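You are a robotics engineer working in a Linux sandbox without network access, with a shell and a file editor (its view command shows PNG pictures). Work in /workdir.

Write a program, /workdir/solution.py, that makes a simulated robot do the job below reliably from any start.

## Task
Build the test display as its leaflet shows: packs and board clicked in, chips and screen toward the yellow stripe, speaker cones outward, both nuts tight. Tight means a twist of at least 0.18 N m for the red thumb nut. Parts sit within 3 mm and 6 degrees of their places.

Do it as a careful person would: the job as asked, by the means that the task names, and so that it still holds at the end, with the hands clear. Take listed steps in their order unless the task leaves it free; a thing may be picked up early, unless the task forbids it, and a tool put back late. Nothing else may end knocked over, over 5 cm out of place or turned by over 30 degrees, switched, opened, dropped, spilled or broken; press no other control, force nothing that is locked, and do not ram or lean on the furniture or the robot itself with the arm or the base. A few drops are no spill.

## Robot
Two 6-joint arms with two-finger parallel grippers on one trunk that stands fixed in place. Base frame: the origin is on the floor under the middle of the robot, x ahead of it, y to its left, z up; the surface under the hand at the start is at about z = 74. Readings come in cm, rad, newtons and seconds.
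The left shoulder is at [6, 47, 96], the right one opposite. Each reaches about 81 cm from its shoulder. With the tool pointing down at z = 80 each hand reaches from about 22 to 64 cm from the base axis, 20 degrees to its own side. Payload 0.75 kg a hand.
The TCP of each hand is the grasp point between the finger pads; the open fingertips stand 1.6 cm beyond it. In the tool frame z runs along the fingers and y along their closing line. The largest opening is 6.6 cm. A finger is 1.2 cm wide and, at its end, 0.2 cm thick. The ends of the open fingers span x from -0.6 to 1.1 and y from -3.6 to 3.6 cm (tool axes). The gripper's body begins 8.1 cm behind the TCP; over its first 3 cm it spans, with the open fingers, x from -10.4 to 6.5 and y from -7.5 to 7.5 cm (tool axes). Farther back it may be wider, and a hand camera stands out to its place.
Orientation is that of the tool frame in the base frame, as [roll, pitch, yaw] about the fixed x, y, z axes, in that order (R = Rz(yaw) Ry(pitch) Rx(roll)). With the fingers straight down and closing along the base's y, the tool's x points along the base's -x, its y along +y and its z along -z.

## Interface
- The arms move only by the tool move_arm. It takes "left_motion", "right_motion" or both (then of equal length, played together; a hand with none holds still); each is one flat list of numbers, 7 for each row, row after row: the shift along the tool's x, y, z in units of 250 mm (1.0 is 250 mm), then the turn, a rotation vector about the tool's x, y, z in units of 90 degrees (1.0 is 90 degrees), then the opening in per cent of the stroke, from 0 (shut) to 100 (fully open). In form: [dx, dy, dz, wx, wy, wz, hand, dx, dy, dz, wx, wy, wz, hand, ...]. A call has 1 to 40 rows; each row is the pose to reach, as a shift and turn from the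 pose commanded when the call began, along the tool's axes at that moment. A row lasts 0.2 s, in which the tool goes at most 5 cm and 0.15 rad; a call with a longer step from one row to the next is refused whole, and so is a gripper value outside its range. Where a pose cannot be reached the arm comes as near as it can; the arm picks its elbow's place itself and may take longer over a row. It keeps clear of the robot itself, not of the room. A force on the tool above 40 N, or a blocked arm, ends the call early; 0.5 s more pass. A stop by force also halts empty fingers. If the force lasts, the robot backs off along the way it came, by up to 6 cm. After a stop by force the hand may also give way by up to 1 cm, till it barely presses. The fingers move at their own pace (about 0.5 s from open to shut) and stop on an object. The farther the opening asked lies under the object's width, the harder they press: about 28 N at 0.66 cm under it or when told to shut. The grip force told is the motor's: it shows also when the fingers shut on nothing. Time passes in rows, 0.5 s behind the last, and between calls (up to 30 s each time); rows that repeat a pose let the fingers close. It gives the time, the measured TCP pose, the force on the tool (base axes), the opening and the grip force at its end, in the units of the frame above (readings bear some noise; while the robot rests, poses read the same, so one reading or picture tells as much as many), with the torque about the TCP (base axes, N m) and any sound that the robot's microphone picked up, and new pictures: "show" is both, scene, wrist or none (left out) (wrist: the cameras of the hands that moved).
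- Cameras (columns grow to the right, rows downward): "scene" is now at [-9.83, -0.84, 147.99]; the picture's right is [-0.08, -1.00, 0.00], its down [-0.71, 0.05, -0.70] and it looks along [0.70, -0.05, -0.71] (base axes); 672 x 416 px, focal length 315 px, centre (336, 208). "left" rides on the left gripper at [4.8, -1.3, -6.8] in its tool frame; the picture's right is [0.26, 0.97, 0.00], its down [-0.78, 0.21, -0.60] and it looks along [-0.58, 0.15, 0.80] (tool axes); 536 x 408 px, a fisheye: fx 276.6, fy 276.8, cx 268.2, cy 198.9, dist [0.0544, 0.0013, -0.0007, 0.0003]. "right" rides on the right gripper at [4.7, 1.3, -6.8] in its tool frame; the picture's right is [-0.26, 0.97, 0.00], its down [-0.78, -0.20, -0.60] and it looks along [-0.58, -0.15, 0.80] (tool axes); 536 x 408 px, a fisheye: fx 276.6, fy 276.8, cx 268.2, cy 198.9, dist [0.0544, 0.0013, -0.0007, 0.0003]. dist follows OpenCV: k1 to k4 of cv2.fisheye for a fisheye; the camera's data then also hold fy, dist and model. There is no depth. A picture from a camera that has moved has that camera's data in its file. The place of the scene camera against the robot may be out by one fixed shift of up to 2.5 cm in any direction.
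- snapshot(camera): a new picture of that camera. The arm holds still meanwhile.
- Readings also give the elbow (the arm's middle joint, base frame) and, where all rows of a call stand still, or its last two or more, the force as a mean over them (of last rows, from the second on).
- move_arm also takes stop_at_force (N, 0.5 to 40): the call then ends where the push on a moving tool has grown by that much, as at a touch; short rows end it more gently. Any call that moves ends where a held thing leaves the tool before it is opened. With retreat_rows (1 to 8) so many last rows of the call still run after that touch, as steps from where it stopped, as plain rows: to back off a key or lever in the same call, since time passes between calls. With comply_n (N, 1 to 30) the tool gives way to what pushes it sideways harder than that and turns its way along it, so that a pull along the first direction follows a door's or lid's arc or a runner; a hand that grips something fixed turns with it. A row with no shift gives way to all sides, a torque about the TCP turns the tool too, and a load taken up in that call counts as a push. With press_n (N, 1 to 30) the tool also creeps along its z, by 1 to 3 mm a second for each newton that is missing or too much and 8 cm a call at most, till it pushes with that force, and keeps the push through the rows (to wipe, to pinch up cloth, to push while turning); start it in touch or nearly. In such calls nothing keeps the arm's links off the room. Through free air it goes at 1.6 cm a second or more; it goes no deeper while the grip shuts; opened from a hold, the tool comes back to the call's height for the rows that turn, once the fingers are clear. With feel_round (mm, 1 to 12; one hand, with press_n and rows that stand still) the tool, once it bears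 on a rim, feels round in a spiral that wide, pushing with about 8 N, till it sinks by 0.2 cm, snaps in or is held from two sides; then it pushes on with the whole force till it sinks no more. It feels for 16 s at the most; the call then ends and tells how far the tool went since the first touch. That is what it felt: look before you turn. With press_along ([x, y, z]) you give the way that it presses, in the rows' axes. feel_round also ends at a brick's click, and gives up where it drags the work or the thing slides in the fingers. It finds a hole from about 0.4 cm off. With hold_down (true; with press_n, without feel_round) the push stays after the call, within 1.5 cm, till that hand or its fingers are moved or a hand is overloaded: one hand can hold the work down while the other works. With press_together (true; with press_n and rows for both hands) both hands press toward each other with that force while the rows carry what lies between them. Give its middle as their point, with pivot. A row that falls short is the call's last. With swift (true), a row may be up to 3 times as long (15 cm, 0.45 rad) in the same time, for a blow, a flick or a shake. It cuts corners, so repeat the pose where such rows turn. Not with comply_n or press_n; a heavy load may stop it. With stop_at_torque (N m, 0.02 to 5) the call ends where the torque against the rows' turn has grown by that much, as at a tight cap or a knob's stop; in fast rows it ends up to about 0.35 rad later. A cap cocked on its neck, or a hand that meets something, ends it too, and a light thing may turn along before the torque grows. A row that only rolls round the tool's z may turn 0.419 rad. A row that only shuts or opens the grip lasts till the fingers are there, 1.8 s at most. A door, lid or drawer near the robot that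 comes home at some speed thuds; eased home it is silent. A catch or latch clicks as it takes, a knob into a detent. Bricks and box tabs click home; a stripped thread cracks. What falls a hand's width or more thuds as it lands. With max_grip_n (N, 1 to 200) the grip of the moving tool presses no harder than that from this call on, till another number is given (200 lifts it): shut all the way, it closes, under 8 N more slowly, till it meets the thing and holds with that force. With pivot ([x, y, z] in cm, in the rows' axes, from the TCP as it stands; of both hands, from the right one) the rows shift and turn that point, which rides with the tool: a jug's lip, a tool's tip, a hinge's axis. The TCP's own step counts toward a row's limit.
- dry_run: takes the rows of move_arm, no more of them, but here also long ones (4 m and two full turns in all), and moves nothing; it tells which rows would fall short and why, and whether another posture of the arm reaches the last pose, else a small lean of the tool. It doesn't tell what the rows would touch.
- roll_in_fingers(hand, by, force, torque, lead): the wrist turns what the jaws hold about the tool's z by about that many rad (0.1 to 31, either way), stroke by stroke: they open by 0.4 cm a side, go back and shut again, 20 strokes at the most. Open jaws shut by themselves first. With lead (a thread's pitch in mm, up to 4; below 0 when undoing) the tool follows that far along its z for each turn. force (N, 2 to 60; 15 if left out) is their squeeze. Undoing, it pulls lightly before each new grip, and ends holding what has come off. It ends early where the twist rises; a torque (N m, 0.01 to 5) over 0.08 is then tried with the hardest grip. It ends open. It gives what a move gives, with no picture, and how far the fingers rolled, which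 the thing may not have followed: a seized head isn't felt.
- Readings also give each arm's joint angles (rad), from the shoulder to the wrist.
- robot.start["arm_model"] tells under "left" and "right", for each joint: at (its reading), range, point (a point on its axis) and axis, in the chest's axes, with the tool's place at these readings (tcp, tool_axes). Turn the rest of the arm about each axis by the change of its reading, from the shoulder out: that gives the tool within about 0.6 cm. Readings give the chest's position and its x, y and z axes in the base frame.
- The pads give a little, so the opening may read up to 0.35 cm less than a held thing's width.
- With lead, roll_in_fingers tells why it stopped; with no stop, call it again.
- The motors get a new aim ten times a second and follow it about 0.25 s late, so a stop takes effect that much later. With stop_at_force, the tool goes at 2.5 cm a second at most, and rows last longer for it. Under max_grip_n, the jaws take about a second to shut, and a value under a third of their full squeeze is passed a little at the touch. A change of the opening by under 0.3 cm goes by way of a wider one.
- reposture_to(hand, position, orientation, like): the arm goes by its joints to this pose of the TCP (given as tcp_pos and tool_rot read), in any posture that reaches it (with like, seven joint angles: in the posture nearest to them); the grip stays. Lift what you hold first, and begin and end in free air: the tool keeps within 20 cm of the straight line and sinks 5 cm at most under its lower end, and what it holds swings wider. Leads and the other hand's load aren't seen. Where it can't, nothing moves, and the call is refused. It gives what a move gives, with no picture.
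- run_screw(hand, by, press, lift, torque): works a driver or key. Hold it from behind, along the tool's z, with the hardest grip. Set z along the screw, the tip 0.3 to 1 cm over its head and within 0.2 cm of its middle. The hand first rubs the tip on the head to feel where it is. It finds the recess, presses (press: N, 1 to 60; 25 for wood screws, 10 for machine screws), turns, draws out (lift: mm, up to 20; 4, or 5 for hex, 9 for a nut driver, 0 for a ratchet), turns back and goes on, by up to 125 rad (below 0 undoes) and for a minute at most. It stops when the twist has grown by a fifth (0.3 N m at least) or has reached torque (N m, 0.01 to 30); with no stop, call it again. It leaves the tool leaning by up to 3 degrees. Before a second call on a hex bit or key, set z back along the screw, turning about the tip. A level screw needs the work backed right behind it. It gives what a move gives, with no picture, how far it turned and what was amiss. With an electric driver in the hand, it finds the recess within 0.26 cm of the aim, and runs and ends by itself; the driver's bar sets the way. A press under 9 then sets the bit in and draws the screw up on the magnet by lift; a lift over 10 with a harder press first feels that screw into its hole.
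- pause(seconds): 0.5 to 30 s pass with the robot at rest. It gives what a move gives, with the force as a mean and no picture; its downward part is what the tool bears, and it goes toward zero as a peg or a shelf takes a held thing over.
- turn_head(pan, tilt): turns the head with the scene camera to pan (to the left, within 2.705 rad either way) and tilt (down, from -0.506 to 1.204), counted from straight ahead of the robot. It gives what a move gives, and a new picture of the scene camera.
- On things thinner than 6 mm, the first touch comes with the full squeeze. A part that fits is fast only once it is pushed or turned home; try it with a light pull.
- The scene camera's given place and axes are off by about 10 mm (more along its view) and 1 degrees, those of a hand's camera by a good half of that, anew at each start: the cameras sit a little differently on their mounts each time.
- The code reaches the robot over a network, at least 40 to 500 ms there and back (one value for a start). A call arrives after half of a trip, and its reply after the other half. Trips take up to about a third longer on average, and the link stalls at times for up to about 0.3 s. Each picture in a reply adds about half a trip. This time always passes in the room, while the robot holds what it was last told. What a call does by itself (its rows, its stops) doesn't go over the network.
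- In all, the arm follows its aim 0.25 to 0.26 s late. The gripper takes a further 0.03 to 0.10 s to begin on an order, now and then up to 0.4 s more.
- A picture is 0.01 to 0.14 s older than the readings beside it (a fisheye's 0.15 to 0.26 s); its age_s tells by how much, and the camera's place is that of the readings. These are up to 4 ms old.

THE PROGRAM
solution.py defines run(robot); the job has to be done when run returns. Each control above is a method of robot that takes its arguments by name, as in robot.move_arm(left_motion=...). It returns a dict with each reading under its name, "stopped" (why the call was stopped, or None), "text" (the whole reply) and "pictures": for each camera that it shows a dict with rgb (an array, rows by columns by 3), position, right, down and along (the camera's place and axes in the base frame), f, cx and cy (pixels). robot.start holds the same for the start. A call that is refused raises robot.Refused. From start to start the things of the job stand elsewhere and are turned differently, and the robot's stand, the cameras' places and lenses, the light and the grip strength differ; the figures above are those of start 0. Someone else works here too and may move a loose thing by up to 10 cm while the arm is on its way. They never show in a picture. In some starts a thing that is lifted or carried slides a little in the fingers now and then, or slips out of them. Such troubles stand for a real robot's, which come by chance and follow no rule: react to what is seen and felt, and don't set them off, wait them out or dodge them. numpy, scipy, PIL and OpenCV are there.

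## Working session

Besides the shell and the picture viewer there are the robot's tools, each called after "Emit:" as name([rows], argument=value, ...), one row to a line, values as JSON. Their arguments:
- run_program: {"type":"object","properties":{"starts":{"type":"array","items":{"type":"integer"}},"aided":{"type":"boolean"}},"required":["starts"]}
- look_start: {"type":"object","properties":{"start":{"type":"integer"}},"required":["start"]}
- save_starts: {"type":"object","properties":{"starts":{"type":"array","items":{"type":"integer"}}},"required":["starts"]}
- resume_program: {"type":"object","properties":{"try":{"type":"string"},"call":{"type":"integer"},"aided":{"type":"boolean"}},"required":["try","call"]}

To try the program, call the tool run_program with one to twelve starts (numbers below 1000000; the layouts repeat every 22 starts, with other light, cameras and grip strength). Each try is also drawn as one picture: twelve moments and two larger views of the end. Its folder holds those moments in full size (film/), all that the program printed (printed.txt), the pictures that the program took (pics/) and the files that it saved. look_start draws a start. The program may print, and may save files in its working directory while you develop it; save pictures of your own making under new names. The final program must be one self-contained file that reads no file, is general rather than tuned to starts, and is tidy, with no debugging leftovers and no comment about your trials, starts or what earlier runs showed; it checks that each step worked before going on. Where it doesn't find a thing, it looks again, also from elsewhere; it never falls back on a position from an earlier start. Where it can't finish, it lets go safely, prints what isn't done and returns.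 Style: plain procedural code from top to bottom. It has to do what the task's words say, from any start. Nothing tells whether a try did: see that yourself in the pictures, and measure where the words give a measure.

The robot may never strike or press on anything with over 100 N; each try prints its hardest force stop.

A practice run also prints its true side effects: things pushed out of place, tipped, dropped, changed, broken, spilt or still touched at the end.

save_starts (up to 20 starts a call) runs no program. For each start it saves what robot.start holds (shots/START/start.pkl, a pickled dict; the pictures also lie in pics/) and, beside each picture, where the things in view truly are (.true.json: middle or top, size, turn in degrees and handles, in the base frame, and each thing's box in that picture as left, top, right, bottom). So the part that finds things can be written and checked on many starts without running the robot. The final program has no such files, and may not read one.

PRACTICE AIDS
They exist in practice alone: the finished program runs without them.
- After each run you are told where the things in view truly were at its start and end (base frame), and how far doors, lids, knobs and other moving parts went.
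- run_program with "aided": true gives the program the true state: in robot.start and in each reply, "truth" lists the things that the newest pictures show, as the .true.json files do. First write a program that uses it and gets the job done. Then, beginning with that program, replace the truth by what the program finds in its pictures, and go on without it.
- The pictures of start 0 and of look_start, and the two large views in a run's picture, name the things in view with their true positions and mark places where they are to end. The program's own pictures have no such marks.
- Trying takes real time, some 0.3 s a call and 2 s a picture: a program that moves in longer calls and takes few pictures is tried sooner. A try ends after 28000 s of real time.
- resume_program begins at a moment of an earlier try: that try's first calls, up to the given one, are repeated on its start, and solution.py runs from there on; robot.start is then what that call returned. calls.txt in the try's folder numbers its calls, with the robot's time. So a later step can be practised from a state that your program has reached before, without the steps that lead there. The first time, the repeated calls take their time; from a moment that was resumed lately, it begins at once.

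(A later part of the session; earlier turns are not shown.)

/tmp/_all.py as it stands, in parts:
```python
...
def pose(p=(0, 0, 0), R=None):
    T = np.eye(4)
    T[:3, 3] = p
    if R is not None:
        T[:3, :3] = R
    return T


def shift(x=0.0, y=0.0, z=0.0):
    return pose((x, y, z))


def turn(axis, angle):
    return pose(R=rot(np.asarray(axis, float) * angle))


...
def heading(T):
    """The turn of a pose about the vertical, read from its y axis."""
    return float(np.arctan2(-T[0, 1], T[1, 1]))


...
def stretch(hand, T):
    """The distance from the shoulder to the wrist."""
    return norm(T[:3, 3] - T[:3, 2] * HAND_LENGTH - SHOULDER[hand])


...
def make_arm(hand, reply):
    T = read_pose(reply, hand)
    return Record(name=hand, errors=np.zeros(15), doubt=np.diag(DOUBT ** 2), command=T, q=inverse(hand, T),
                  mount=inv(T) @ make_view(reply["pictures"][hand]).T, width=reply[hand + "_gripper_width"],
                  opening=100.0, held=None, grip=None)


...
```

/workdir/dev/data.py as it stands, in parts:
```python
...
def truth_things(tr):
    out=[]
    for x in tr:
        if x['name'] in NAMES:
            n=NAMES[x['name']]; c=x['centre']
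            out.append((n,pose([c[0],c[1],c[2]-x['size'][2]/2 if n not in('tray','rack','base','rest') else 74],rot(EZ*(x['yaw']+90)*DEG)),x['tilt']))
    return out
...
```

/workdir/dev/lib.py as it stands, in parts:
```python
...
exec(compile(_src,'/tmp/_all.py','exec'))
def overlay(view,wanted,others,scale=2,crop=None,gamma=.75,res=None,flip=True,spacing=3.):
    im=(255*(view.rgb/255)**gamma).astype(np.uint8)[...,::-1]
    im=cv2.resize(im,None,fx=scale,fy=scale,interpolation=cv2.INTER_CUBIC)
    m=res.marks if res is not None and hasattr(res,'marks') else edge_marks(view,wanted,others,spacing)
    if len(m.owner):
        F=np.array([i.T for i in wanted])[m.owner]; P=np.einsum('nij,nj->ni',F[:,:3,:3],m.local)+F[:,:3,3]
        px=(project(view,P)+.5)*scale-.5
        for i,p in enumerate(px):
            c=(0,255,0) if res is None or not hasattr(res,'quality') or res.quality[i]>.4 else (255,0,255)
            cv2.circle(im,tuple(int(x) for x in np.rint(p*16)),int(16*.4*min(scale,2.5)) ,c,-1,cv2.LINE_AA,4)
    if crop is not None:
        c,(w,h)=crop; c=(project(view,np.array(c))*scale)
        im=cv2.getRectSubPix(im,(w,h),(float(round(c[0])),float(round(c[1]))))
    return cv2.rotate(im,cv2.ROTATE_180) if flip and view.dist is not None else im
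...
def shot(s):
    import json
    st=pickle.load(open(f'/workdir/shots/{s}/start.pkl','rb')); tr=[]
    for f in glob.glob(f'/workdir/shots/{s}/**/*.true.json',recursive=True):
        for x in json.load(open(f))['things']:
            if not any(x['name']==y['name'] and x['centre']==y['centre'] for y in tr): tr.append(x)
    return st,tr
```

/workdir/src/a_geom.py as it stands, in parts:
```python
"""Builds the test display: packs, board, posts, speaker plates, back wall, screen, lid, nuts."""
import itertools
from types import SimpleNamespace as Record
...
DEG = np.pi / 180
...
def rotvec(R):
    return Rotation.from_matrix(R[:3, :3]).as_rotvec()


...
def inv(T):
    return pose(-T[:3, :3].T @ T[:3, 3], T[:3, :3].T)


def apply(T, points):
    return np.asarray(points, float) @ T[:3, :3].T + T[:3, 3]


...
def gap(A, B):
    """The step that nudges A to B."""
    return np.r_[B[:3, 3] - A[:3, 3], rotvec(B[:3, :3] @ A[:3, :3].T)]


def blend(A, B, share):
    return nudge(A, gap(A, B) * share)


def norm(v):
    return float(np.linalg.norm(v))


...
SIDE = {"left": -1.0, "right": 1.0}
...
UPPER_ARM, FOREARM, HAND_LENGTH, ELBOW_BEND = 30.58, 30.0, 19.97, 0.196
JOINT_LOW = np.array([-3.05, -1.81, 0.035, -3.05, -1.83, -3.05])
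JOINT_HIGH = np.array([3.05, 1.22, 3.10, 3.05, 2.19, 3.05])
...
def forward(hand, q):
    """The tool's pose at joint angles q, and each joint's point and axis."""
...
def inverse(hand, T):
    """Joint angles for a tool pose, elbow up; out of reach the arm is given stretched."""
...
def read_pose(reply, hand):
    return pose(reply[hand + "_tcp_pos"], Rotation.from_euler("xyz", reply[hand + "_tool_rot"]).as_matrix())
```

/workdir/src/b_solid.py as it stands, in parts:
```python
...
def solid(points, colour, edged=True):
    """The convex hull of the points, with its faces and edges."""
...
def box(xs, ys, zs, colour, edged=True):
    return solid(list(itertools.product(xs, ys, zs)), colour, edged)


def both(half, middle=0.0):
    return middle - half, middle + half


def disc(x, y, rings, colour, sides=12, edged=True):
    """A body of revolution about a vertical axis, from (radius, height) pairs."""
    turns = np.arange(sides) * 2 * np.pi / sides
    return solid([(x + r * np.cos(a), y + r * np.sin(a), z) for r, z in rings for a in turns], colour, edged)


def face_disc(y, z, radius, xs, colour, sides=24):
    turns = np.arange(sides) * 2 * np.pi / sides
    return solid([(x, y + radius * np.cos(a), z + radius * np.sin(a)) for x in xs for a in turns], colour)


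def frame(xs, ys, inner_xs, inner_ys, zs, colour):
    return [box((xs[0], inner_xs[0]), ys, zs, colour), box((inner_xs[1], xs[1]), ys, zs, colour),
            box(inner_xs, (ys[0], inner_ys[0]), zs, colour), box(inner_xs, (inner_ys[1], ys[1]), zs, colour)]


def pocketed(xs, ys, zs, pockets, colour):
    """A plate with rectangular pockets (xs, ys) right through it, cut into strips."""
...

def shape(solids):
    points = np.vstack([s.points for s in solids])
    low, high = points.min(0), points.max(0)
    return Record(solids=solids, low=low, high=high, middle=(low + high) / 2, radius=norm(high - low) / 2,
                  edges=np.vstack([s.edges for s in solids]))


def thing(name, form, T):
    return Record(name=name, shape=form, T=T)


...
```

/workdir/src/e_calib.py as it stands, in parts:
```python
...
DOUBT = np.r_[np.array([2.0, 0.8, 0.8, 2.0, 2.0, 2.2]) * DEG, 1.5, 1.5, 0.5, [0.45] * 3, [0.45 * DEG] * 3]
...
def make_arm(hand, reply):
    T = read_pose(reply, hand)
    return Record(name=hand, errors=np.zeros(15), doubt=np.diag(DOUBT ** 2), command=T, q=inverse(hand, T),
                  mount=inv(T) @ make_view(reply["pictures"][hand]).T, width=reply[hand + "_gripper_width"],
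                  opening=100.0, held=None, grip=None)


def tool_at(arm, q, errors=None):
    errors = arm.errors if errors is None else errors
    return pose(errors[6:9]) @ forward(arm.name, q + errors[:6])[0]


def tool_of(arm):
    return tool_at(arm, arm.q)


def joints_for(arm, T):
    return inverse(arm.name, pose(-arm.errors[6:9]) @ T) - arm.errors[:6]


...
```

```bash
cd /workdir && python3 - <<'E'
s=open('src/b_solid.py').read()
old=s[s.index("def shape(solids):"):s.index("def thing(")]
new='''def rounded(xs, ys, radius, zs, colour):
    cuts = ((0, radius), (0.3 * radius, 0.3 * radius), (radius, 0))
    return solid([(x + sx * a, y + sy * b, z) for x, sx in zip(xs, (1, -1)) for y, sy in zip(ys, (1, -1))
                  for a, b in cuts for z in zs], colour)


def edge_points(solids, spacing):
    edges = np.vstack([s.edges for s in solids])
    return np.vstack([np.linspace(e[:3], e[3:6], int(norm(e[3:6] - e[:3]) / spacing) + 2) for e in edges])


def shape(solids, bulk=None):
    """A shape as it looks (solids) and as the hands must keep clear of it (bulk: boxes, or its whole outline)."""
    points = np.vstack([s.points for s in solids])
    low, high = points.min(0), points.max(0)
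    bulk = np.array([np.c_[low, high]] if bulk is None else bulk, float)
    return Record(solids=solids, low=low, high=high, middle=(low + high) / 2, radius=norm(high - low) / 2,
                  edges=np.vstack([s.edges for s in solids]), bulk=bulk,
                  outline=edge_points([box(*b, (0, 0, 0)) for b in bulk], 0.4))


'''
s=s.replace(old,new)
open('src/b_solid.py','w').write(s)
E
cat > src/c_parts.py <<'E'


# ----------------------------------------------------------------------------------------------
# The kit. Each frame has its origin under the middle, x toward the back and y along the length
# ----------------------------------------------------------------------------------------------
GREY, DARK, SLATE, BLACK = (172, 172, 178), (70, 70, 72), (55, 55, 58), (22, 22, 24)
WHITE, CREAM, ALU, STEEL = (225, 222, 205), (225, 218, 198), (190, 190, 188), (150, 150, 150)
YELLOW, GOLD, ORANGE, RED = (225, 190, 50), (230, 190, 110), (200, 130, 30), (205, 45, 40)
GREEN, TEAL, BLUE, NAVY, SKY = (40, 95, 45), (30, 140, 145), (40, 90, 200), (20, 60, 110), (150, 185, 215)
TABLE_TOP = 74.0
RODS = [(a * 3.0, b * 6.8) for a in (1, -1) for b in (1, -1)]
ROD_TOP = 11.6


def base_shape():
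    pockets = [(both(1.03, x), both(1.03, y)) for x, y in RODS] + [(both(1.03, 1.1), both(1.93, y)) for y in both(2.6)]
    solids = [box(both(5), both(8.8), (0, 1.2), DARK), box((-4.78, -4.17), both(5.43), (1.7, 1.71), YELLOW),
              box(both(0.11, -1.4), both(3), (1.7, 2.33), DARK)]
    solids += pocketed(both(4.9), both(8.7), (1.2, 1.696), pockets, DARK)
    solids += pocketed(both(4.9), both(8.7), (1.696, 1.7), pockets, GREY)
    solids += frame(both(0.4, -1.4), both(3.32), both(0.11, -1.4), both(3), (1.7, 2.38), WHITE)
    solids += [box(both(0.3, 1.1), both(0.25, y + k), (1.2, 1.25), GOLD) for y in both(2.6) for k in (-1, 0, 1)]
    solids += [disc(x, y, [(0.24, 1.2), (0.24, ROD_TOP - 0.3), (0.12, ROD_TOP)], STEEL) for x, y in RODS]
    return shape(solids, [(both(5), both(8.8), (0, 1.7)), (both(0.4, -1.4), both(3.3), (1.7, 2.4))]
                 + [(both(0.22, x), both(0.22, y), (1.7, ROD_TOP)) for x, y in RODS])


def pack_shape():
    cuts = [(a, b, z) for a, b in ((0, 0.15), (0.15, 0), (0.045, 0.045)) for z in (0.9, 6.45)]
    cuts += [(0.045, 0.15, 6.555), (0.15, 0.045, 6.555), (0.15, 0.15, 6.6)]
    body = solid([(sx * (1 - a), sy * (1.89 - b), z) for sx in (-1, 1) for sy in (-1, 1) for a, b, z in cuts], BLUE)
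    return shape([body, box(both(1), both(1.9), (0, 0.9), SLATE), box(both(1.01), both(1.3), (3.03, 5.07), WHITE)])


def board_shape():
    return shape([box(both(0.06), both(4.2), (0.65, 6.4), GREEN), box(both(0.06), both(2.95), (0, 0.65), GOLD),
                  box((-0.3, 0), both(1.2), (2.7, 5), SLATE), box((-0.3, 0), (-3.17, -2.19), (3.68, 4.66), SLATE)])


def post_shape():
    corners = [box((a * 0.32, a * 0.99), (b * 0.32, b * 0.99), (0, 8.5), ALU) for a in (-1, 1) for b in (-1, 1)]
    return shape(corners + [box(both(0.52), both(0.52), (0, 8.5), ALU), disc(0, 0, [(0.26, -0.005), (0.26, 8.505)], DARK)])


def speaker_shape():
    return shape([box(both(0.26), both(2.45), (0, 7.9), RED), face_disc(0, 4.45, 1.76, (-0.29, 0), SLATE),
                  face_disc(0, 4.45, 0.98, (0, 0.93), ALU)],
                 [(both(0.27), both(2.45), (0, 7.9)), ((0, 0.93), both(1), both(1, 4.45))])


def wall_shape():
    return shape([box(both(0.26), both(6.23), (0, 7.9), TEAL)]
                 + [box(both(0.27), both(0.15, k * 0.697), (1.8, 6.2), SLATE) for k in range(-6, 7)])


def screen_shape():
    return shape([box(both(0.26), both(6.25), (0, 7.9), SLATE), box((-0.27, 0), both(5.56), (0.55, 7.36), NAVY),
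                  box((0, 0.27), both(5.63), (0.4, 7.56), CREAM), box((0, 0.28), both(1.46), (0.5, 2.57), ORANGE)])


def lid_shape():
    solids = [box(both(4.2), both(8), (0, 0.42), YELLOW), box(both(0.65), both(3.75), (1.9, 2.35), YELLOW)]
    solids += [box(both(0.65), (s * 2.65, s * 3.75), (0.42, 1.9), YELLOW) for s in (-1, 1)]
    solids += [disc(x, y, [(0.27, -0.005), (0.27, 0.425)], (120, 95, 30)) for x, y in RODS]
    return shape(solids, [(both(4.2), both(8), (0, 0.42)), (both(0.65), both(3.75), (0.42, 2.4))])


def nut_shape():
    return shape([disc(0, 0, [(1.31, 0.3), (1.31, 1.5)], RED, 24), disc(0, 0, [(0.5, 0), (0.5, 0.3)], RED),
                  disc(0, 0, [(0.25, -0.005), (0.25, 1.505)], (60, 20, 20))],
                 [(both(a), both(b), (0, 1.5)) for a, b in ((1.28, 0.45), (0.45, 1.28), (0.98, 0.98))])


def rack_shape():
    slots = [(both(w, x), both(half, y), (0.6, 1.4)) for x, y, w, half in (
        (-10.5, 0, 0.6, 6.6), (-3.8, 0, 0.45, 3.3), (3.8, 4.1, 0.6, 2.8), (3.8, -4.1, 0.6, 2.8), (10.5, 0, 0.6, 6.6))]
    return shape([rounded(both(13), both(7.8), 0.6, (0, 0.6), CREAM)] + [box(*s, CREAM) for s in slots],
                 [(both(13), both(7.8), (0, 0.6))] + slots)


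def tray_shape():
    rims = [s for y in both(3.6) for s in frame(both(1.3, -2.5), both(2.2, y), both(1.05, -2.5), both(1.95, y), (0.6, 1.1), CREAM)]
    return shape([rounded(both(13), both(7), 0.6, (0, 0.6), CREAM)] + rims,
                 [(both(13), both(7), (0, 0.6))] + [np.c_[s.points.min(0), s.points.max(0)] for s in rims])


def finger_solid(side, width, levels):
    return solid([(x, side * (width / 2 + y), z) for xs, ys, z in levels for x in xs for y in ys], BLACK)


SHAPES = {"base": base_shape(), "pack": pack_shape(), "board": board_shape(), "post": post_shape(),
          "speaker": speaker_shape(), "wall": wall_shape(), "screen": screen_shape(), "lid": lid_shape(),
          "nut": nut_shape(), "rack": rack_shape(), "tray": tray_shape()}
TABLE = thing("table", shape([box((0, 90), (-90, 90), (70, TABLE_TOP), SKY, False)]), np.eye(4))
FINGER_TIP = [((-0.13, 0.88), (0, 0.14), 1.56), ((-1.41, 1.59), (0.35, 1.72), -2)]
FINGER_ROOT = [FINGER_TIP[1], ((-2.6, 2.2), (0.5, 3.2), -5.5), ((-2.4, 2.2), (0.5, 3.2), -8.1)]
FINGER_BULGE = [((1, 1.6), (0.35, 1.7), -1.8), ((1, 3.2), (0.5, 2.8), -4.3), ((1, 3.2), (0.5, 3.2), -6),
                ((1, 2.5), (0.5, 3.2), -8.1)]
PAD = np.array([0.33, 0.0, 1.0])


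@functools.cache
def finger_shapes(width):
    """The fingers' tips, whose outline is known well, and the rest of them."""
    tips = shape([finger_solid(s, width, FINGER_TIP) for s in (-1, 1)])
    tips.edges = tips.edges[np.maximum(tips.edges[:, 2], tips.edges[:, 5]) > 0]
    return tips, shape([finger_solid(s, width, levels) for s in (-1, 1) for levels in (FINGER_ROOT, FINGER_BULGE)])


@functools.cache
def hand_shape(hand, width):
    tips, roots = finger_shapes(width)
    body = [box(both(3.2), both(7.5), (-11.5, -8.1), BLACK), box((-10.4, 0), both(3), (-14, -9.3), BLACK),
            box((3.3, 6.5), both(1.5, SIDE[hand] * 1.3), (-10, -6), BLACK), box((-4, 4.5), both(4), (-24, -11), BLACK)]
    whole = shape(tips.solids + roots.solids + body)
    whole.outline = np.vstack([edge_points(tips.solids, 0.3), edge_points(roots.solids + body, 0.8)])
    return whole
E
sed -i 's/^import itertools/import functools\nimport itertools/' src/a_geom.py
cat > src/f_room.py <<'E'


# ----------------------------------------------------------------------------------------------
# Room: how near the hand and what it holds come to the things on the table
# ----------------------------------------------------------------------------------------------
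def box_distance(points, form):
    over = np.maximum(form.bulk[:, None, :, 0] - points, points - form.bulk[:, None, :, 1])
    return float((np.linalg.norm(np.maximum(over, 0), axis=2) + np.minimum(over.max(2), 0)).min(initial=9.0))


def within(points, form, margin):
    return points[((points > form.low - margin) & (points < form.high + margin)).all(1)]


def distance_between(a, b, far=3.0):
    """The least distance between two things, up to far; below 0 where they overlap."""
    least = far
    if norm(apply(a.T, a.shape.middle) - apply(b.T, b.shape.middle)) > a.shape.radius + b.shape.radius + far:
        return least
    for one, other in ((a, b), (b, a)):
        points = within(apply(inv(other.T) @ one.T, one.shape.outline), other.shape, far)
        if len(points) and other.name == "hand":
            least = min(least, *((points @ s.planes[:, :3].T + s.planes[:, 3]).max(1).min() for s in other.shape.solids))
        elif len(points):
            least = min(least, box_distance(points, other.shape))
    return least


def hand_thing(arm, T, width):
    return thing("hand", hand_shape(arm.name, round(min(width, 6.6) + 0.05, 1)), T)


def room_for(job, item, skip=(), far=3.0):
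    """How far a hand or a part stays from the table, the leaflets behind the work and the things on it."""
    points = apply(item.T, item.shape.outline)
    height = points[:, 2] - TABLE_TOP
    least = min(far, height.min(), (job.back + 0.35 * height - points[:, 0]).min())
    for other in job.things:
        if not any(other is s for s in skip) and not any(other is a.held for a in job.arms.values()):
            least = min(least, distance_between(item, other, far))
    return least


def strain(arm, T):
    """How awkward a tool pose is for the arm; infinite where it is out of reach."""
    q = joints_for(arm, T)
    bend = q[2] - ELBOW_BEND
    if bend < 0.3 or q[4] < 0.4 or abs(q[3]) > 1.45 or np.any(q < JOINT_LOW + 0.12) or np.any(q > JOINT_HIGH - 0.12):
        return np.inf
    return (max(0.85 - bend, 0) / 0.3) ** 2 + (max(0.8 - q[4], 0) / 0.4) ** 2 + (q[5] / 3) ** 2 * 0.5
E
cat > src/g_motion.py <<'E'


# ----------------------------------------------------------------------------------------------
# Motion. Each joint trails its command by a sag and by a play that depends on its last direction
# ----------------------------------------------------------------------------------------------
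def order(job, name, **arguments):
    """Calls the robot and takes over its readings."""
    reply = getattr(job.robot, name)(**arguments)
    for arm in job.arms.values():
        if arm.name + "_tcp_pos" in reply:
            arm.q = inverse(arm.name, read_pose(reply, arm.name))
            arm.width = reply[arm.name + "_gripper_width"]
            if arm.held:
                arm.held.T = tool_of(arm) @ arm.grip
    return reply


def command_for(arm, q, play):
    load = 3.7 * abs(np.sin(q[1] + ELBOW_BEND)) * 1.7 + 3.9 * abs(np.sin(q[1] + q[2]))
    sag = np.array([0, 2.3 * load - 1.3, 7.5, 0, 0, 0]) * 1e-3
    slack = np.array([1.5, 3.8 + 1.27 * load, 7, 2.5, 3, 3]) * 1e-3
    return forward(arm.name, q - sag + slack * play)[0]


def follow(job, arm, joints, hold=0, **options):
    """Runs through the joint positions, one row each or more; gives the last reply."""
    last, play, path = arm.q, arm.play, [(command_for(arm, arm.q, arm.play), arm.play)]
    for q in joints:
        play = np.clip(play + (q - last) / 0.0012, -1, 1)
        start, goal, last = path[-1][0], command_for(arm, q, play), q
        step = gap(start, goal)
        count = int(max(norm(step[:3]) / 4.5, norm(step[3:]) / 0.14)) + 1
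        path += [(blend(start, goal, (k + 1) / count), play) for k in range(count)]
    path += path[-1:] * hold
    for first in range(0, len(path) - 1, 40):
        origin, rows = inv(path[first][0]), []
        for T, arm.play in path[first + 1:first + 41]:
            rows += [*(origin @ T)[:3, 3] / 25, *rotvec(origin @ T) / (np.pi / 2), arm.opening]
        reply = order(job, "move_arm", **{arm.name + "_motion": [float(v) for v in rows]}, **options)
        if reply["stopped"]:
            break
    return reply


def glide(job, arm, *goals, step=1.5, hold=0, **options):
    """Moves the tool along straight lines through the goals."""
    start, joints = tool_of(arm), []
    for goal in goals:
        way = gap(start, goal)
        count = int(max(norm(way[:3]) / step, norm(way[3:]) / 0.08)) + 1
        joints += [joints_for(arm, blend(start, goal, (k + 1) / count)) for k in range(count)]
        start = goal
    return follow(job, arm, joints, hold, **options)


def miss(arm, goal, point):
    """How far a point of the tool is from where the goal has it, and how far the tool is turned from it."""
    T = tool_of(arm)
    return apply(goal, point) - apply(T, point), gap(T, goal)[3:]


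def settle(job, arm, goal, point=PAD, tolerance=0.08, height=0.2, tries=6):
    """Corrects the tool's place till the point is near its goal, sideways and in height."""
    for attempt in range(tries + 1):
        off, twist = miss(arm, goal, point)
        size = max(norm(off[:2]) / tolerance, abs(off[2]) / height, norm(twist) / (tolerance * 5 * DEG))
        trace("settle", attempt, off * 10, twist / DEG, (joints_for(arm, goal) - arm.q) * 1e3, arm.play)
        if size < 1 + 0.1 * attempt or attempt == tries:
            return size < 3
        wanted = joints_for(arm, goal) - arm.q
        wanted[np.abs(wanted) < np.array([0.5, 1.2, 0.8, 1.2, 1.2, 2.5]) * 1e-3] = 0
        if follow(job, arm, [arm.q + wanted * 0.5, arm.q + wanted], hold=1)["stopped"]:
            return False


def travel_path(job, arm, q):
    """A path by the joints, arched as high as it takes to clear the things."""
    ends = tool_of(arm), tool_at(arm, q)
    count = int(max(norm(gap(*ends)[:3]) / 3.2, np.abs(q - arm.q).max() / 0.11)) + 3
    share = np.linspace(0, 1, count + 1)
    share = share - np.sin(2 * np.pi * share) / (2 * np.pi) * 0.6
    width = max(arm.width, arm.opening * 0.066)

    def room(joints):
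        T = tool_at(arm, joints)
        bodies = [hand_thing(arm, T, width)] + ([thing("part", arm.held.shape, T @ arm.grip)] if arm.held else [])
        return min(room_for(job, body, far=2.0) for body in bodies)

    needed, best = min(room(arm.q), room(q), 1.5) - 0.05, None
    for arch in (0, 0.05, 0.1, 0.17, 0.25, 0.35):
        path = [arm.q + (q - arm.q) * s for s in share[1:]]
        if arch:
            lift = np.array([0, -arch, 0, 0, 0, 0])
            steps = np.linspace(0, 1, int(arch / 0.05) + 2)[1:]
            path = ([arm.q + lift * s for s in steps] + [p + lift for p in path] + [q + lift * (1 - s) for s in steps])
        least = min(room(p) for p in path)
        if least >= needed:
            return path
        if best is None or least > best[0]:
            best = least, path
    return best[1]


def travel(job, arm, goal, opening=None):
    if opening is not None:
        arm.opening = opening
    return follow(job, arm, travel_path(job, arm, joints_for(arm, goal)), hold=1)


def set_fingers(job, arm, width, rows=3, **options):
    arm.opening = float(np.clip(width / 0.066, 0, 100))
    return order(job, "move_arm", **{arm.name + "_motion": [0, 0, 0, 0, 0, 0, arm.opening] * rows}, **options)
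E
python3 - <<'E'
s=open('/workdir/src/e_calib.py').read()
s=s.replace('''doubt=np.diag(DOUBT ** 2), command=T, q=inverse(hand, T),''','''doubt=np.diag(DOUBT ** 2), q=inverse(hand, T), play=np.zeros(6),''')
open('/workdir/src/e_calib.py','w').write(s)
s=open('/workdir/dev/lib.py').read()
s=s.replace("def overlay(","def trace(*a): print(*a)\ndef overlay(")
open('/workdir/dev/lib.py','w').write(s)
E
cd dev && python3 - <<'E'
from lib import *
D=pickle.load(open('fr.pkl','rb')); ri,hl,Q,E,M,G,F=map(np.array,zip(*D))
A=np.c_[np.sin(Q[:,1]+ELBOW_BEND),np.sin(Q[:,1]+Q[:,2])]; x=np.linalg.lstsq(A,G[:,1],rcond=None)[0]; print(x,(G[:,1]-A@x).std())
print(len(hand_shape('left',3.).outline),{n:len(s.outline) for n,s in SHAPES.items()})
E
```

```text
[6.35 3.85] 0.11330008167449192
1178 {'base': 924, 'pack': 144, 'board': 172, 'post': 140, 'speaker': 224, 'wall': 228, 'screen': 228, 'lid': 396, 'nut': 204, 'rack': 1048, 'tray': 908}
```

```bash
cd /workdir && sed -i 's/    load = 3.7 \* abs(np.sin(q\[1\] + ELBOW_BEND)) \* 1.7 + 3.9 \* abs(np.sin(q\[1\] + q\[2\]))/    load = 6.35 * np.sin(q[1] + ELBOW_BEND) + 3.85 * np.sin(q[1] + q[2])/' src/g_motion.py && cat > src/h_plan.py <<'E'


# ----------------------------------------------------------------------------------------------
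# Planning: which hand takes a part how, so that it can also put it in
# ----------------------------------------------------------------------------------------------
# ways: (turn of the tool about the part in degrees, width gripped); depth: of the fingertips under the top;
# turns: how many seatings look the same; draw: lift out of its holder; drop: way down into its seat
KINDS = {
    "pack": Record(ways=[(90, 2.0), (270, 2.0), (0, 3.8), (180, 3.8)], depth=2.8, turns=2, draw=1.5, drop=0.5),
    "board": Record(ways=[(90, 0.16), (270, 0.16)], depth=1.3, turns=1, draw=1.8, drop=0.7),
    "post": Record(ways=[(a, 2.0) for a in range(0, 360, 90)], depth=2.8, turns=4, draw=3.0, drop=10.4),
    "speaker": Record(ways=[(90, 0.5), (270, 0.5)], depth=1.6, turns=1, draw=1.8, drop=8.0),
    "wall": Record(ways=[(90, 0.5), (270, 0.5)], depth=1.5, turns=2, draw=1.8, drop=8.0),
    "screen": Record(ways=[(90, 0.5), (270, 0.5)], depth=1.6, turns=1, draw=1.8, drop=8.0),
    "lid": Record(ways=[(90, 1.3), (270, 1.3)], depth=1.4, turns=2, draw=1.5, drop=1.9),
    "nut": Record(ways=[(a, 2.6) for a in range(0, 360, 30)], depth=1.0, turns=12, draw=1.5, drop=1.5),
}
# in the leaflet's order: name, kind, place on the base, turn in degrees
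SEATS = ([(f"{side} pack", "pack", (1.1, y, 1.2), 0) for side, y in (("left", 2.6), ("right", -2.6))]
         + [("driver board", "board", (-1.4, 0, 1.7), 0)]
         + [(f"{'back' if x > 0 else 'front'} {'left' if y > 0 else 'right'} post", "post", (x, y, 1.2), 0) for x, y in RODS]
         + [("left speaker", "speaker", (0, 6.8, 1.7), -90), ("right speaker", "speaker", (0, -6.8, 1.7), 90),
            ("back wall", "wall", (3, 0, 1.7), 0), ("screen", "screen", (-3, 0, 1.7), 0), ("lid", "lid", (0, 0, 9.7), 0),
            ("front left nut", "nut", (-3, 6.8, 10.1), 0), ("back right nut", "nut", (3, -6.8, 10.1), 0)])
TILTS = np.array([0, 7, -7, 14, -14, 21, -21, 28, -28, 35, -35, 42, -42, 50, -50]) * DEG


def tool_pose(point, yaw, tilt):
    """The tool with its pads at the point, pointing down but for a tilt about its closing line."""
    return pose(point, rot(EZ * yaw) @ rot(EY * -tilt) @ DOWN) @ pose(-PAD)


def grips_of(part):
    """The ways to hold an upright part: the tool's pose in the part's frame."""
    kind = KINDS[part.name]
    point = (0, 0, part.shape.high[2] - kind.depth + 0.55)
    return [Record(T=tool_pose(point, yaw * DEG, tilt), width=width, cost=(tilt / (22 * DEG)) ** 2 + 0.3 * (width > 3))
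            for yaw, width in kind.ways for tilt in TILTS]


def reach_cost(arm, grip, T, rise):
    return max(strain(arm, T @ grip.T), strain(arm, shift(z=rise) @ T @ grip.T))


def room_cost(job, arm, grip, T, part, spare):
    """The cost of the tightest spot for the hand, opened by the spare, at a part at pose T."""
    room = room_for(job, hand_thing(arm, T @ grip.T, grip.width + spare), [part], 1.0)
    return np.inf if room < 0.08 else (max(0.7 - room, 0) / 0.25) ** 2


def seatings(kind, seat):
    return [seat @ turn(EZ, 2 * np.pi * k / KINDS[kind].turns) for k in range(KINDS[kind].turns)]


def best_move(job, part, start, goals, arms, draw, drop):
    """The cheapest way for one hand to take the part at start and bring it to one of the goals, or None."""
    options, best = [], None
    for arm in arms:
        for grip in grips_of(part):
            cost = grip.cost + reach_cost(arm, grip, start, draw)
            if cost < np.inf:
                options += [Record(arm=arm, grip=grip, goal=goal, cost=cost + reach_cost(arm, grip, goal, drop + 0.8))
                            for goal in goals]
    for option in sorted(options, key=lambda o: o.cost):
        if option.cost >= (best.cost if best else np.inf):
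            break
        option.cost += room_cost(job, option.arm, option.grip, start, part, 1.0)
        option.cost += room_cost(job, option.arm, option.grip, option.goal, part, 0.4)
        if option.cost < (best.cost if best else np.inf):
            best = option
    return best
E
cd dev && cat >> data.py <<'E'
def truth_job(s):
    st,tr=shot(s); TT=truth_things(tr)
    things=[thing(n,SHAPES[n],T@(shift(x=-.32) if n=='speaker' else shift(x=.1) if n=='board' else np.eye(4))) for n,T,t in TT if n in SHAPES]
    for t,(n,T,tilt) in zip(things,[x for x in TT if x[0] in SHAPES]): t.tilt=tilt
    base=[t for t in things if t.name=='base'][0]
    return Record(things=things,base=base,back=base.T[0,3]+22,arms={h:make_arm(h,st) for h in HANDS})
E
cat > t13.py <<'E'
from data import *
t0=time.time()
for s in range(22):
    job=truth_job(s); job.things=[t for t in job.things if t.tilt<10]; out=[]; done=[]
    have=[t.name for t in job.things]
    for label,kind,p,yaw in SEATS:
        seat=job.base.T@pose(p,rot(EZ*yaw*DEG)); K=KINDS[kind]
        c=[(best_move(job,t,t.T,seatings(kind,seat),job.arms.values(),K.draw+1,K.drop),t) for t in job.things if t.name==kind and not any(t is d for d in done)]
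        if not c: out.append(kind[:2]+':--'); t=thing(kind,SHAPES[kind],seat); job.things.append(t); done.append(t); continue
        o,t=min(c,key=lambda x:x[0].cost if x[0] else 1e9)
        if o: G=o.grip.T; out.append('%s:%s%d(%.0f)'%(kind[:2],o.arm.name[0],round(np.arccos(-G[2,2])/DEG),o.cost))
        else: out.append(kind[:2]+':XXX')
        t.T=seat; done.append(t)
    print('%2d'%s,job.base.T[:2,3],' '.join(out))
print(time.time()-t0)
E
python3 t13.py
```

```text
 0 [40.5 10.5] pa:l21(1) pa:XXX bo:l0(0) po:l42(11) po:r28(2) po:XXX po:r21(1) sp:l0(0) sp:l7(0) wa:l14(2) sc:l0(0) li:l14(1) nu:l7(2) nu:r21(4)
 1 [40.5  0.5] pa:r21(1) pa:r0(1) bo:l7(1) po:r35(4) po:r7(0) po:r28(2) po:r0(0) sp:l0(0) sp:XXX wa:l21(2) sc:l7(1) li:r35(3) nu:r21(6) nu:r0(2)
 2 [40.5  0.5] pa:r21(1) pa:r0(1) bo:l7(1) po:r35(4) po:r7(0) po:r28(2) po:r14(0) sp:l0(0) sp:XXX wa:l21(2) sc:l7(1) li:XXX nu:r21(4) nu:r0(1)
 3 [40.5 -9.5] pa:r0(0) pa:-- bo:l28(5) po:r14(1) po:r0(0) po:r7(0) po:r0(0) sp:l21(4) sp:XXX wa:l42(5) sc:l28(5) li:r14(1) nu:r0(2) nu:r0(2)
 4 [45.5  5.5] pa:XXX pa:XXX bo:l0(1) po:XXX po:r28(2) po:r42(8) po:r14(1) sp:l0(0) sp:l28(7) wa:l21(2) sc:l7(1) li:XXX nu:l21(4) nu:r21(3)
 5 [40.5  0.5] pa:r21(1) pa:XXX bo:l7(1) po:r35(4) po:r7(0) po:r28(2) po:r0(0) sp:l0(0) sp:XXX wa:l21(2) sc:l7(1) li:XXX nu:r21(6) nu:--
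 6 [40.5  5.5] pa:r28(3) pa:r7(10) bo:l0(0) po:XXX po:r21(1) po:r35(4) po:r7(0) sp:l0(0) sp:l14(2) wa:l14(2) sc:l0(0) li:l21(2) nu:r35(6) nu:r14(2)
 7 [40.5  0.5] pa:XXX pa:-- bo:l7(1) po:r35(4) po:r7(0) po:r28(2) po:r0(0) sp:l0(0) sp:XXX wa:l21(2) sc:l7(1) li:r35(3) nu:r21(5) nu:r0(2)Traceback (most recent call last):
  File "/workdir/dev/t13.py", line 4, in <module>
    job=truth_job(s); job.things=[t for t in job.things if t.tilt<10]; out=[]; done=[]
  File "/workdir/dev/data.py", line 41, in truth_job
    base=[t for t in things if t.name=='base'][0]
         ~~~~~~~~~~~~~~~~~~~~~~~~~~~~~~~~~~~~~^^^
IndexError: list index out of range
```

```bash
cd /workdir/dev && python3 - <<'E'
s=open('data.py').read()
s=s.replace("    base=[t for t in things if t.name=='base'][0]\n","    if not any(t.name=='base' for t in things): things.append(thing('base',SHAPES['base'],pose({8:(40.5,.5,74),21:(40.5,10.5,74)}.get(s%22,(40.5,.5,74))))); things[-1].tilt=0\n    base=[t for t in things if t.name=='base'][0]\n")
open('data.py','w').write(s)
from data import *
for s in range(22):
    job=truth_job(s); L=[t for t in job.things if t.name=='lid']
    if not L: print(s,'no lid'); continue
    lid=L[0]; out=[]
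    for off in (0,2.3):
        best=(99,)
        for arm in job.arms.values():
            for sg in (-1,1):
                for tilt in range(0,66,3):
                    T=lid.T@tool_pose((0,sg*off,1.55),-sg*90*DEG,tilt*DEG)
                    if stretch(arm.name,T)<59.6:
                        best=min(best,(tilt,arm.name,round(room_for(job,hand_thing(arm,T,2.3),[lid]),1))); break
        out.append(best)
    print(s,job.base.T[:2,3],lid.T[:2,3],round(heading(lid.T)/DEG),out,sorted(set(SHAPES)-{t.name for t in job.things}))
E
```

```text
0 [40.5 10.5] [53.4  9.6] -4 [(6, 'left', np.float64(2.4)), (0, 'left', np.float64(2.5))] ['tray']
1 [40.5  0.5] [56.3 -1.8] -23 [(27, 'right', np.float64(2.2)), (21, 'right', np.float64(2.2))] ['rack']
2 [40.5  0.5] [56.5  0.5] 12 [(36, 'left', np.float64(1.0)), (30, 'left', np.float64(0.2))] ['tray']
3 [40.5 -9.5] [53.  -9.6] -6 [(3, 'right', np.float64(2.5)), (0, 'right', np.float64(2.2))] ['rack']
4 [45.5  5.5] [59.9  6. ] -3 [(99,), (51, 'left', np.float64(-0.1))] ['tray']
5 [40.5  0.5] [56.1  1.2] 8 [(36, 'left', np.float64(2.2)), (27, 'left', np.float64(2.0))] ['rack']
6 [40.5  5.5] [54.4  5.3] 20 [(15, 'left', np.float64(2.4)), (9, 'left', np.float64(2.4))] ['tray']
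7 [40.5  0.5] [53.9 -1.7] -11 [(24, 'right', np.float64(1.6)), (18, 'right', np.float64(1.6))] ['rack']
8 [40.5  0.5] [53.2  0.1] 13 [(27, 'left', np.float64(1.2)), (18, 'left', np.float64(0.8))] []
9 [35.5 -4.5] [50.8 -4. ] 12 [(15, 'right', np.float64(2.2)), (9, 'right', np.float64(2.1))] ['rack']
10 [45.5 -4.5] [59.2 -5.2] 5 [(99,), (99,)] ['rack']
11 [35.5 -4.5] [51.9 -6.5] 8 [(12, 'right', np.float64(1.5)), (6, 'right', np.float64(1.5))] ['tray']
12 [35.5  0.5] [51.1  4.9] -1 [(12, 'left', np.float64(2.4)), (6, 'left', np.float64(2.4))] ['tray']
13 [35.5 -4.5] [49.3 -4. ] 3 [(9, 'right', np.float64(2.4)), (3, 'right', np.float64(2.5))] ['rack']
14 [35.5  5.5] [50.9  3.4] -5 [(15, 'left', np.float64(2.4)), (9, 'left', np.float64(2.4))] ['tray']
15 [40.5  0.5] [53.7 -0.5] 5 [(33, 'left', np.float64(1.7)), (27, 'left', np.float64(1.7))] ['tray']
16 [45.5 -9.5] [59.1 -9.3] -15 [(24, 'right', np.float64(2.1)), (18, 'right', np.float64(1.1))] ['rack']
17 [40.5 -9.5] [51.7 -9.2] -4 [(0, 'right', np.float64(2.1)), (0, 'right', np.float64(2.2))] ['rack']
18 [ 35.5 -14.5] [ 47.1 -15.2] -3 [(0, 'right', np.float64(2.5)), (0, 'right', np.float64(1.1))] ['tray']
19 [40.5  0.5] [52.8  0.2] 10 [(27, 'left', np.float64(0.7)), (18, 'left', np.float64(0.2))] ['tray']
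20 [40.5 -4.5] [54.2 -5.5] 0 [(21, 'right', np.float64(2.3)), (15, 'right', np.float64(2.4))] ['tray']
21 [40.5 10.5] [52.9 11.9] -1 [(0, 'left', np.float64(1.8)), (0, 'left', np.float64(1.8))] []
```

```bash
cd /workdir && df -h . | tail -1; du -sh runs/*; ls runs/006_start3 runs/006_start3/pics | head -20; head -8 runs/006_start3/calls.txt; cat runs/006_start3/pics/$(ls runs/006_start3/pics | grep json | head -3 | tail -1)
```

```text
/dev/vda        252G  2.2G   79G   3% /
13M	runs/003_start0
8.4M	runs/004_start0
50M	runs/005_start1
50M	runs/005_start11
49M	runs/005_start2
62M	runs/006_start12
61M	runs/006_start14
61M	runs/006_start17
61M	runs/006_start18
61M	runs/006_start3
runs/006_start3:
calls.txt
film
film.png
log.pkl
pics
printed.txt
solution.py

runs/006_start3/pics:
000_left.json
000_left.png
000_right.json
000_right.png
000_scene.json
000_scene.png
004_scene.json
004_scene.png
005_left.json
005_left.png
1 3.6 s move_arm
2 5.8 s move_arm
3 7.1 s turn_head
4 9.2 s move_arm
5 11.2 s move_arm
6 13.5 s move_arm
7 18.2 s move_arm
8 21.1 s move_arm
{"position": [-9.76, -0.25, 148.03], "right": [-0.0229, -0.9997, 0.0], "down": [-0.7094, 0.0162, -0.7046], "along": [0.7044, -0.0161, -0.7096], "f": 298.6, "cx": 336.0, "cy": 208.0, "age_s": 0.052}
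```

```bash
cd /workdir && ls src dev && grep -n "load =" src/g_motion.py && cat src/e_calib.py | head -20
```

```text
dev:
__pycache__
ba.py
baseposes.pkl
cal_005_start1.pkl
cal_005_start11.pkl
cal_005_start2.pkl
cal_006_start12.pkl
cal_006_start14.pkl
cal_006_start17.pkl
cal_006_start18.pkl
cal_006_start3.pkl
data.py
fr.pkl
lib.py
pm.py
rec.py
t1.py
t10.py
t11.py
t12.py
t13.py
t2.py
t3.py
t4.py
t5.py
t6.py
t7.py
t8.py
t9.py

src:
__pycache__
a_geom.py
b_solid.py
c_parts.py
d_vision.py
e_calib.py
f_room.py
g_motion.py
h_plan.py
19:    load = 6.35 * np.sin(q[1] + ELBOW_BEND) + 3.85 * np.sin(q[1] + q[2])

# ----------------------------------------------------------------------------------------------
# Calibration. Each arm has 15 unknowns, learnt from its pictures of the base and of its own
# fingers: six joint offsets, a shift of the shoulder, and the shift and turn of the camera's mount
# ----------------------------------------------------------------------------------------------
DOUBT = np.r_[np.array([2.0, 0.8, 0.8, 2.0, 2.0, 2.2]) * DEG, 1.5, 1.5, 0.5, [0.45] * 3, [0.45 * DEG] * 3]
VIEW_NOISE = np.r_[[0.06] * 3, [0.15 * DEG] * 3]


def make_arm(hand, reply):
    T = read_pose(reply, hand)
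    return Record(name=hand, errors=np.zeros(15), doubt=np.diag(DOUBT ** 2), q=inverse(hand, T), play=np.zeros(6),
                  mount=inv(T) @ make_view(reply["pictures"][hand]).T, width=reply[hand + "_gripper_width"],
                  opening=100.0, held=None, grip=None)


def tool_at(arm, q, errors=None):
    errors = arm.errors if errors is None else errors
    return pose(errors[6:9]) @ forward(arm.name, q + errors[:6])[0]
```

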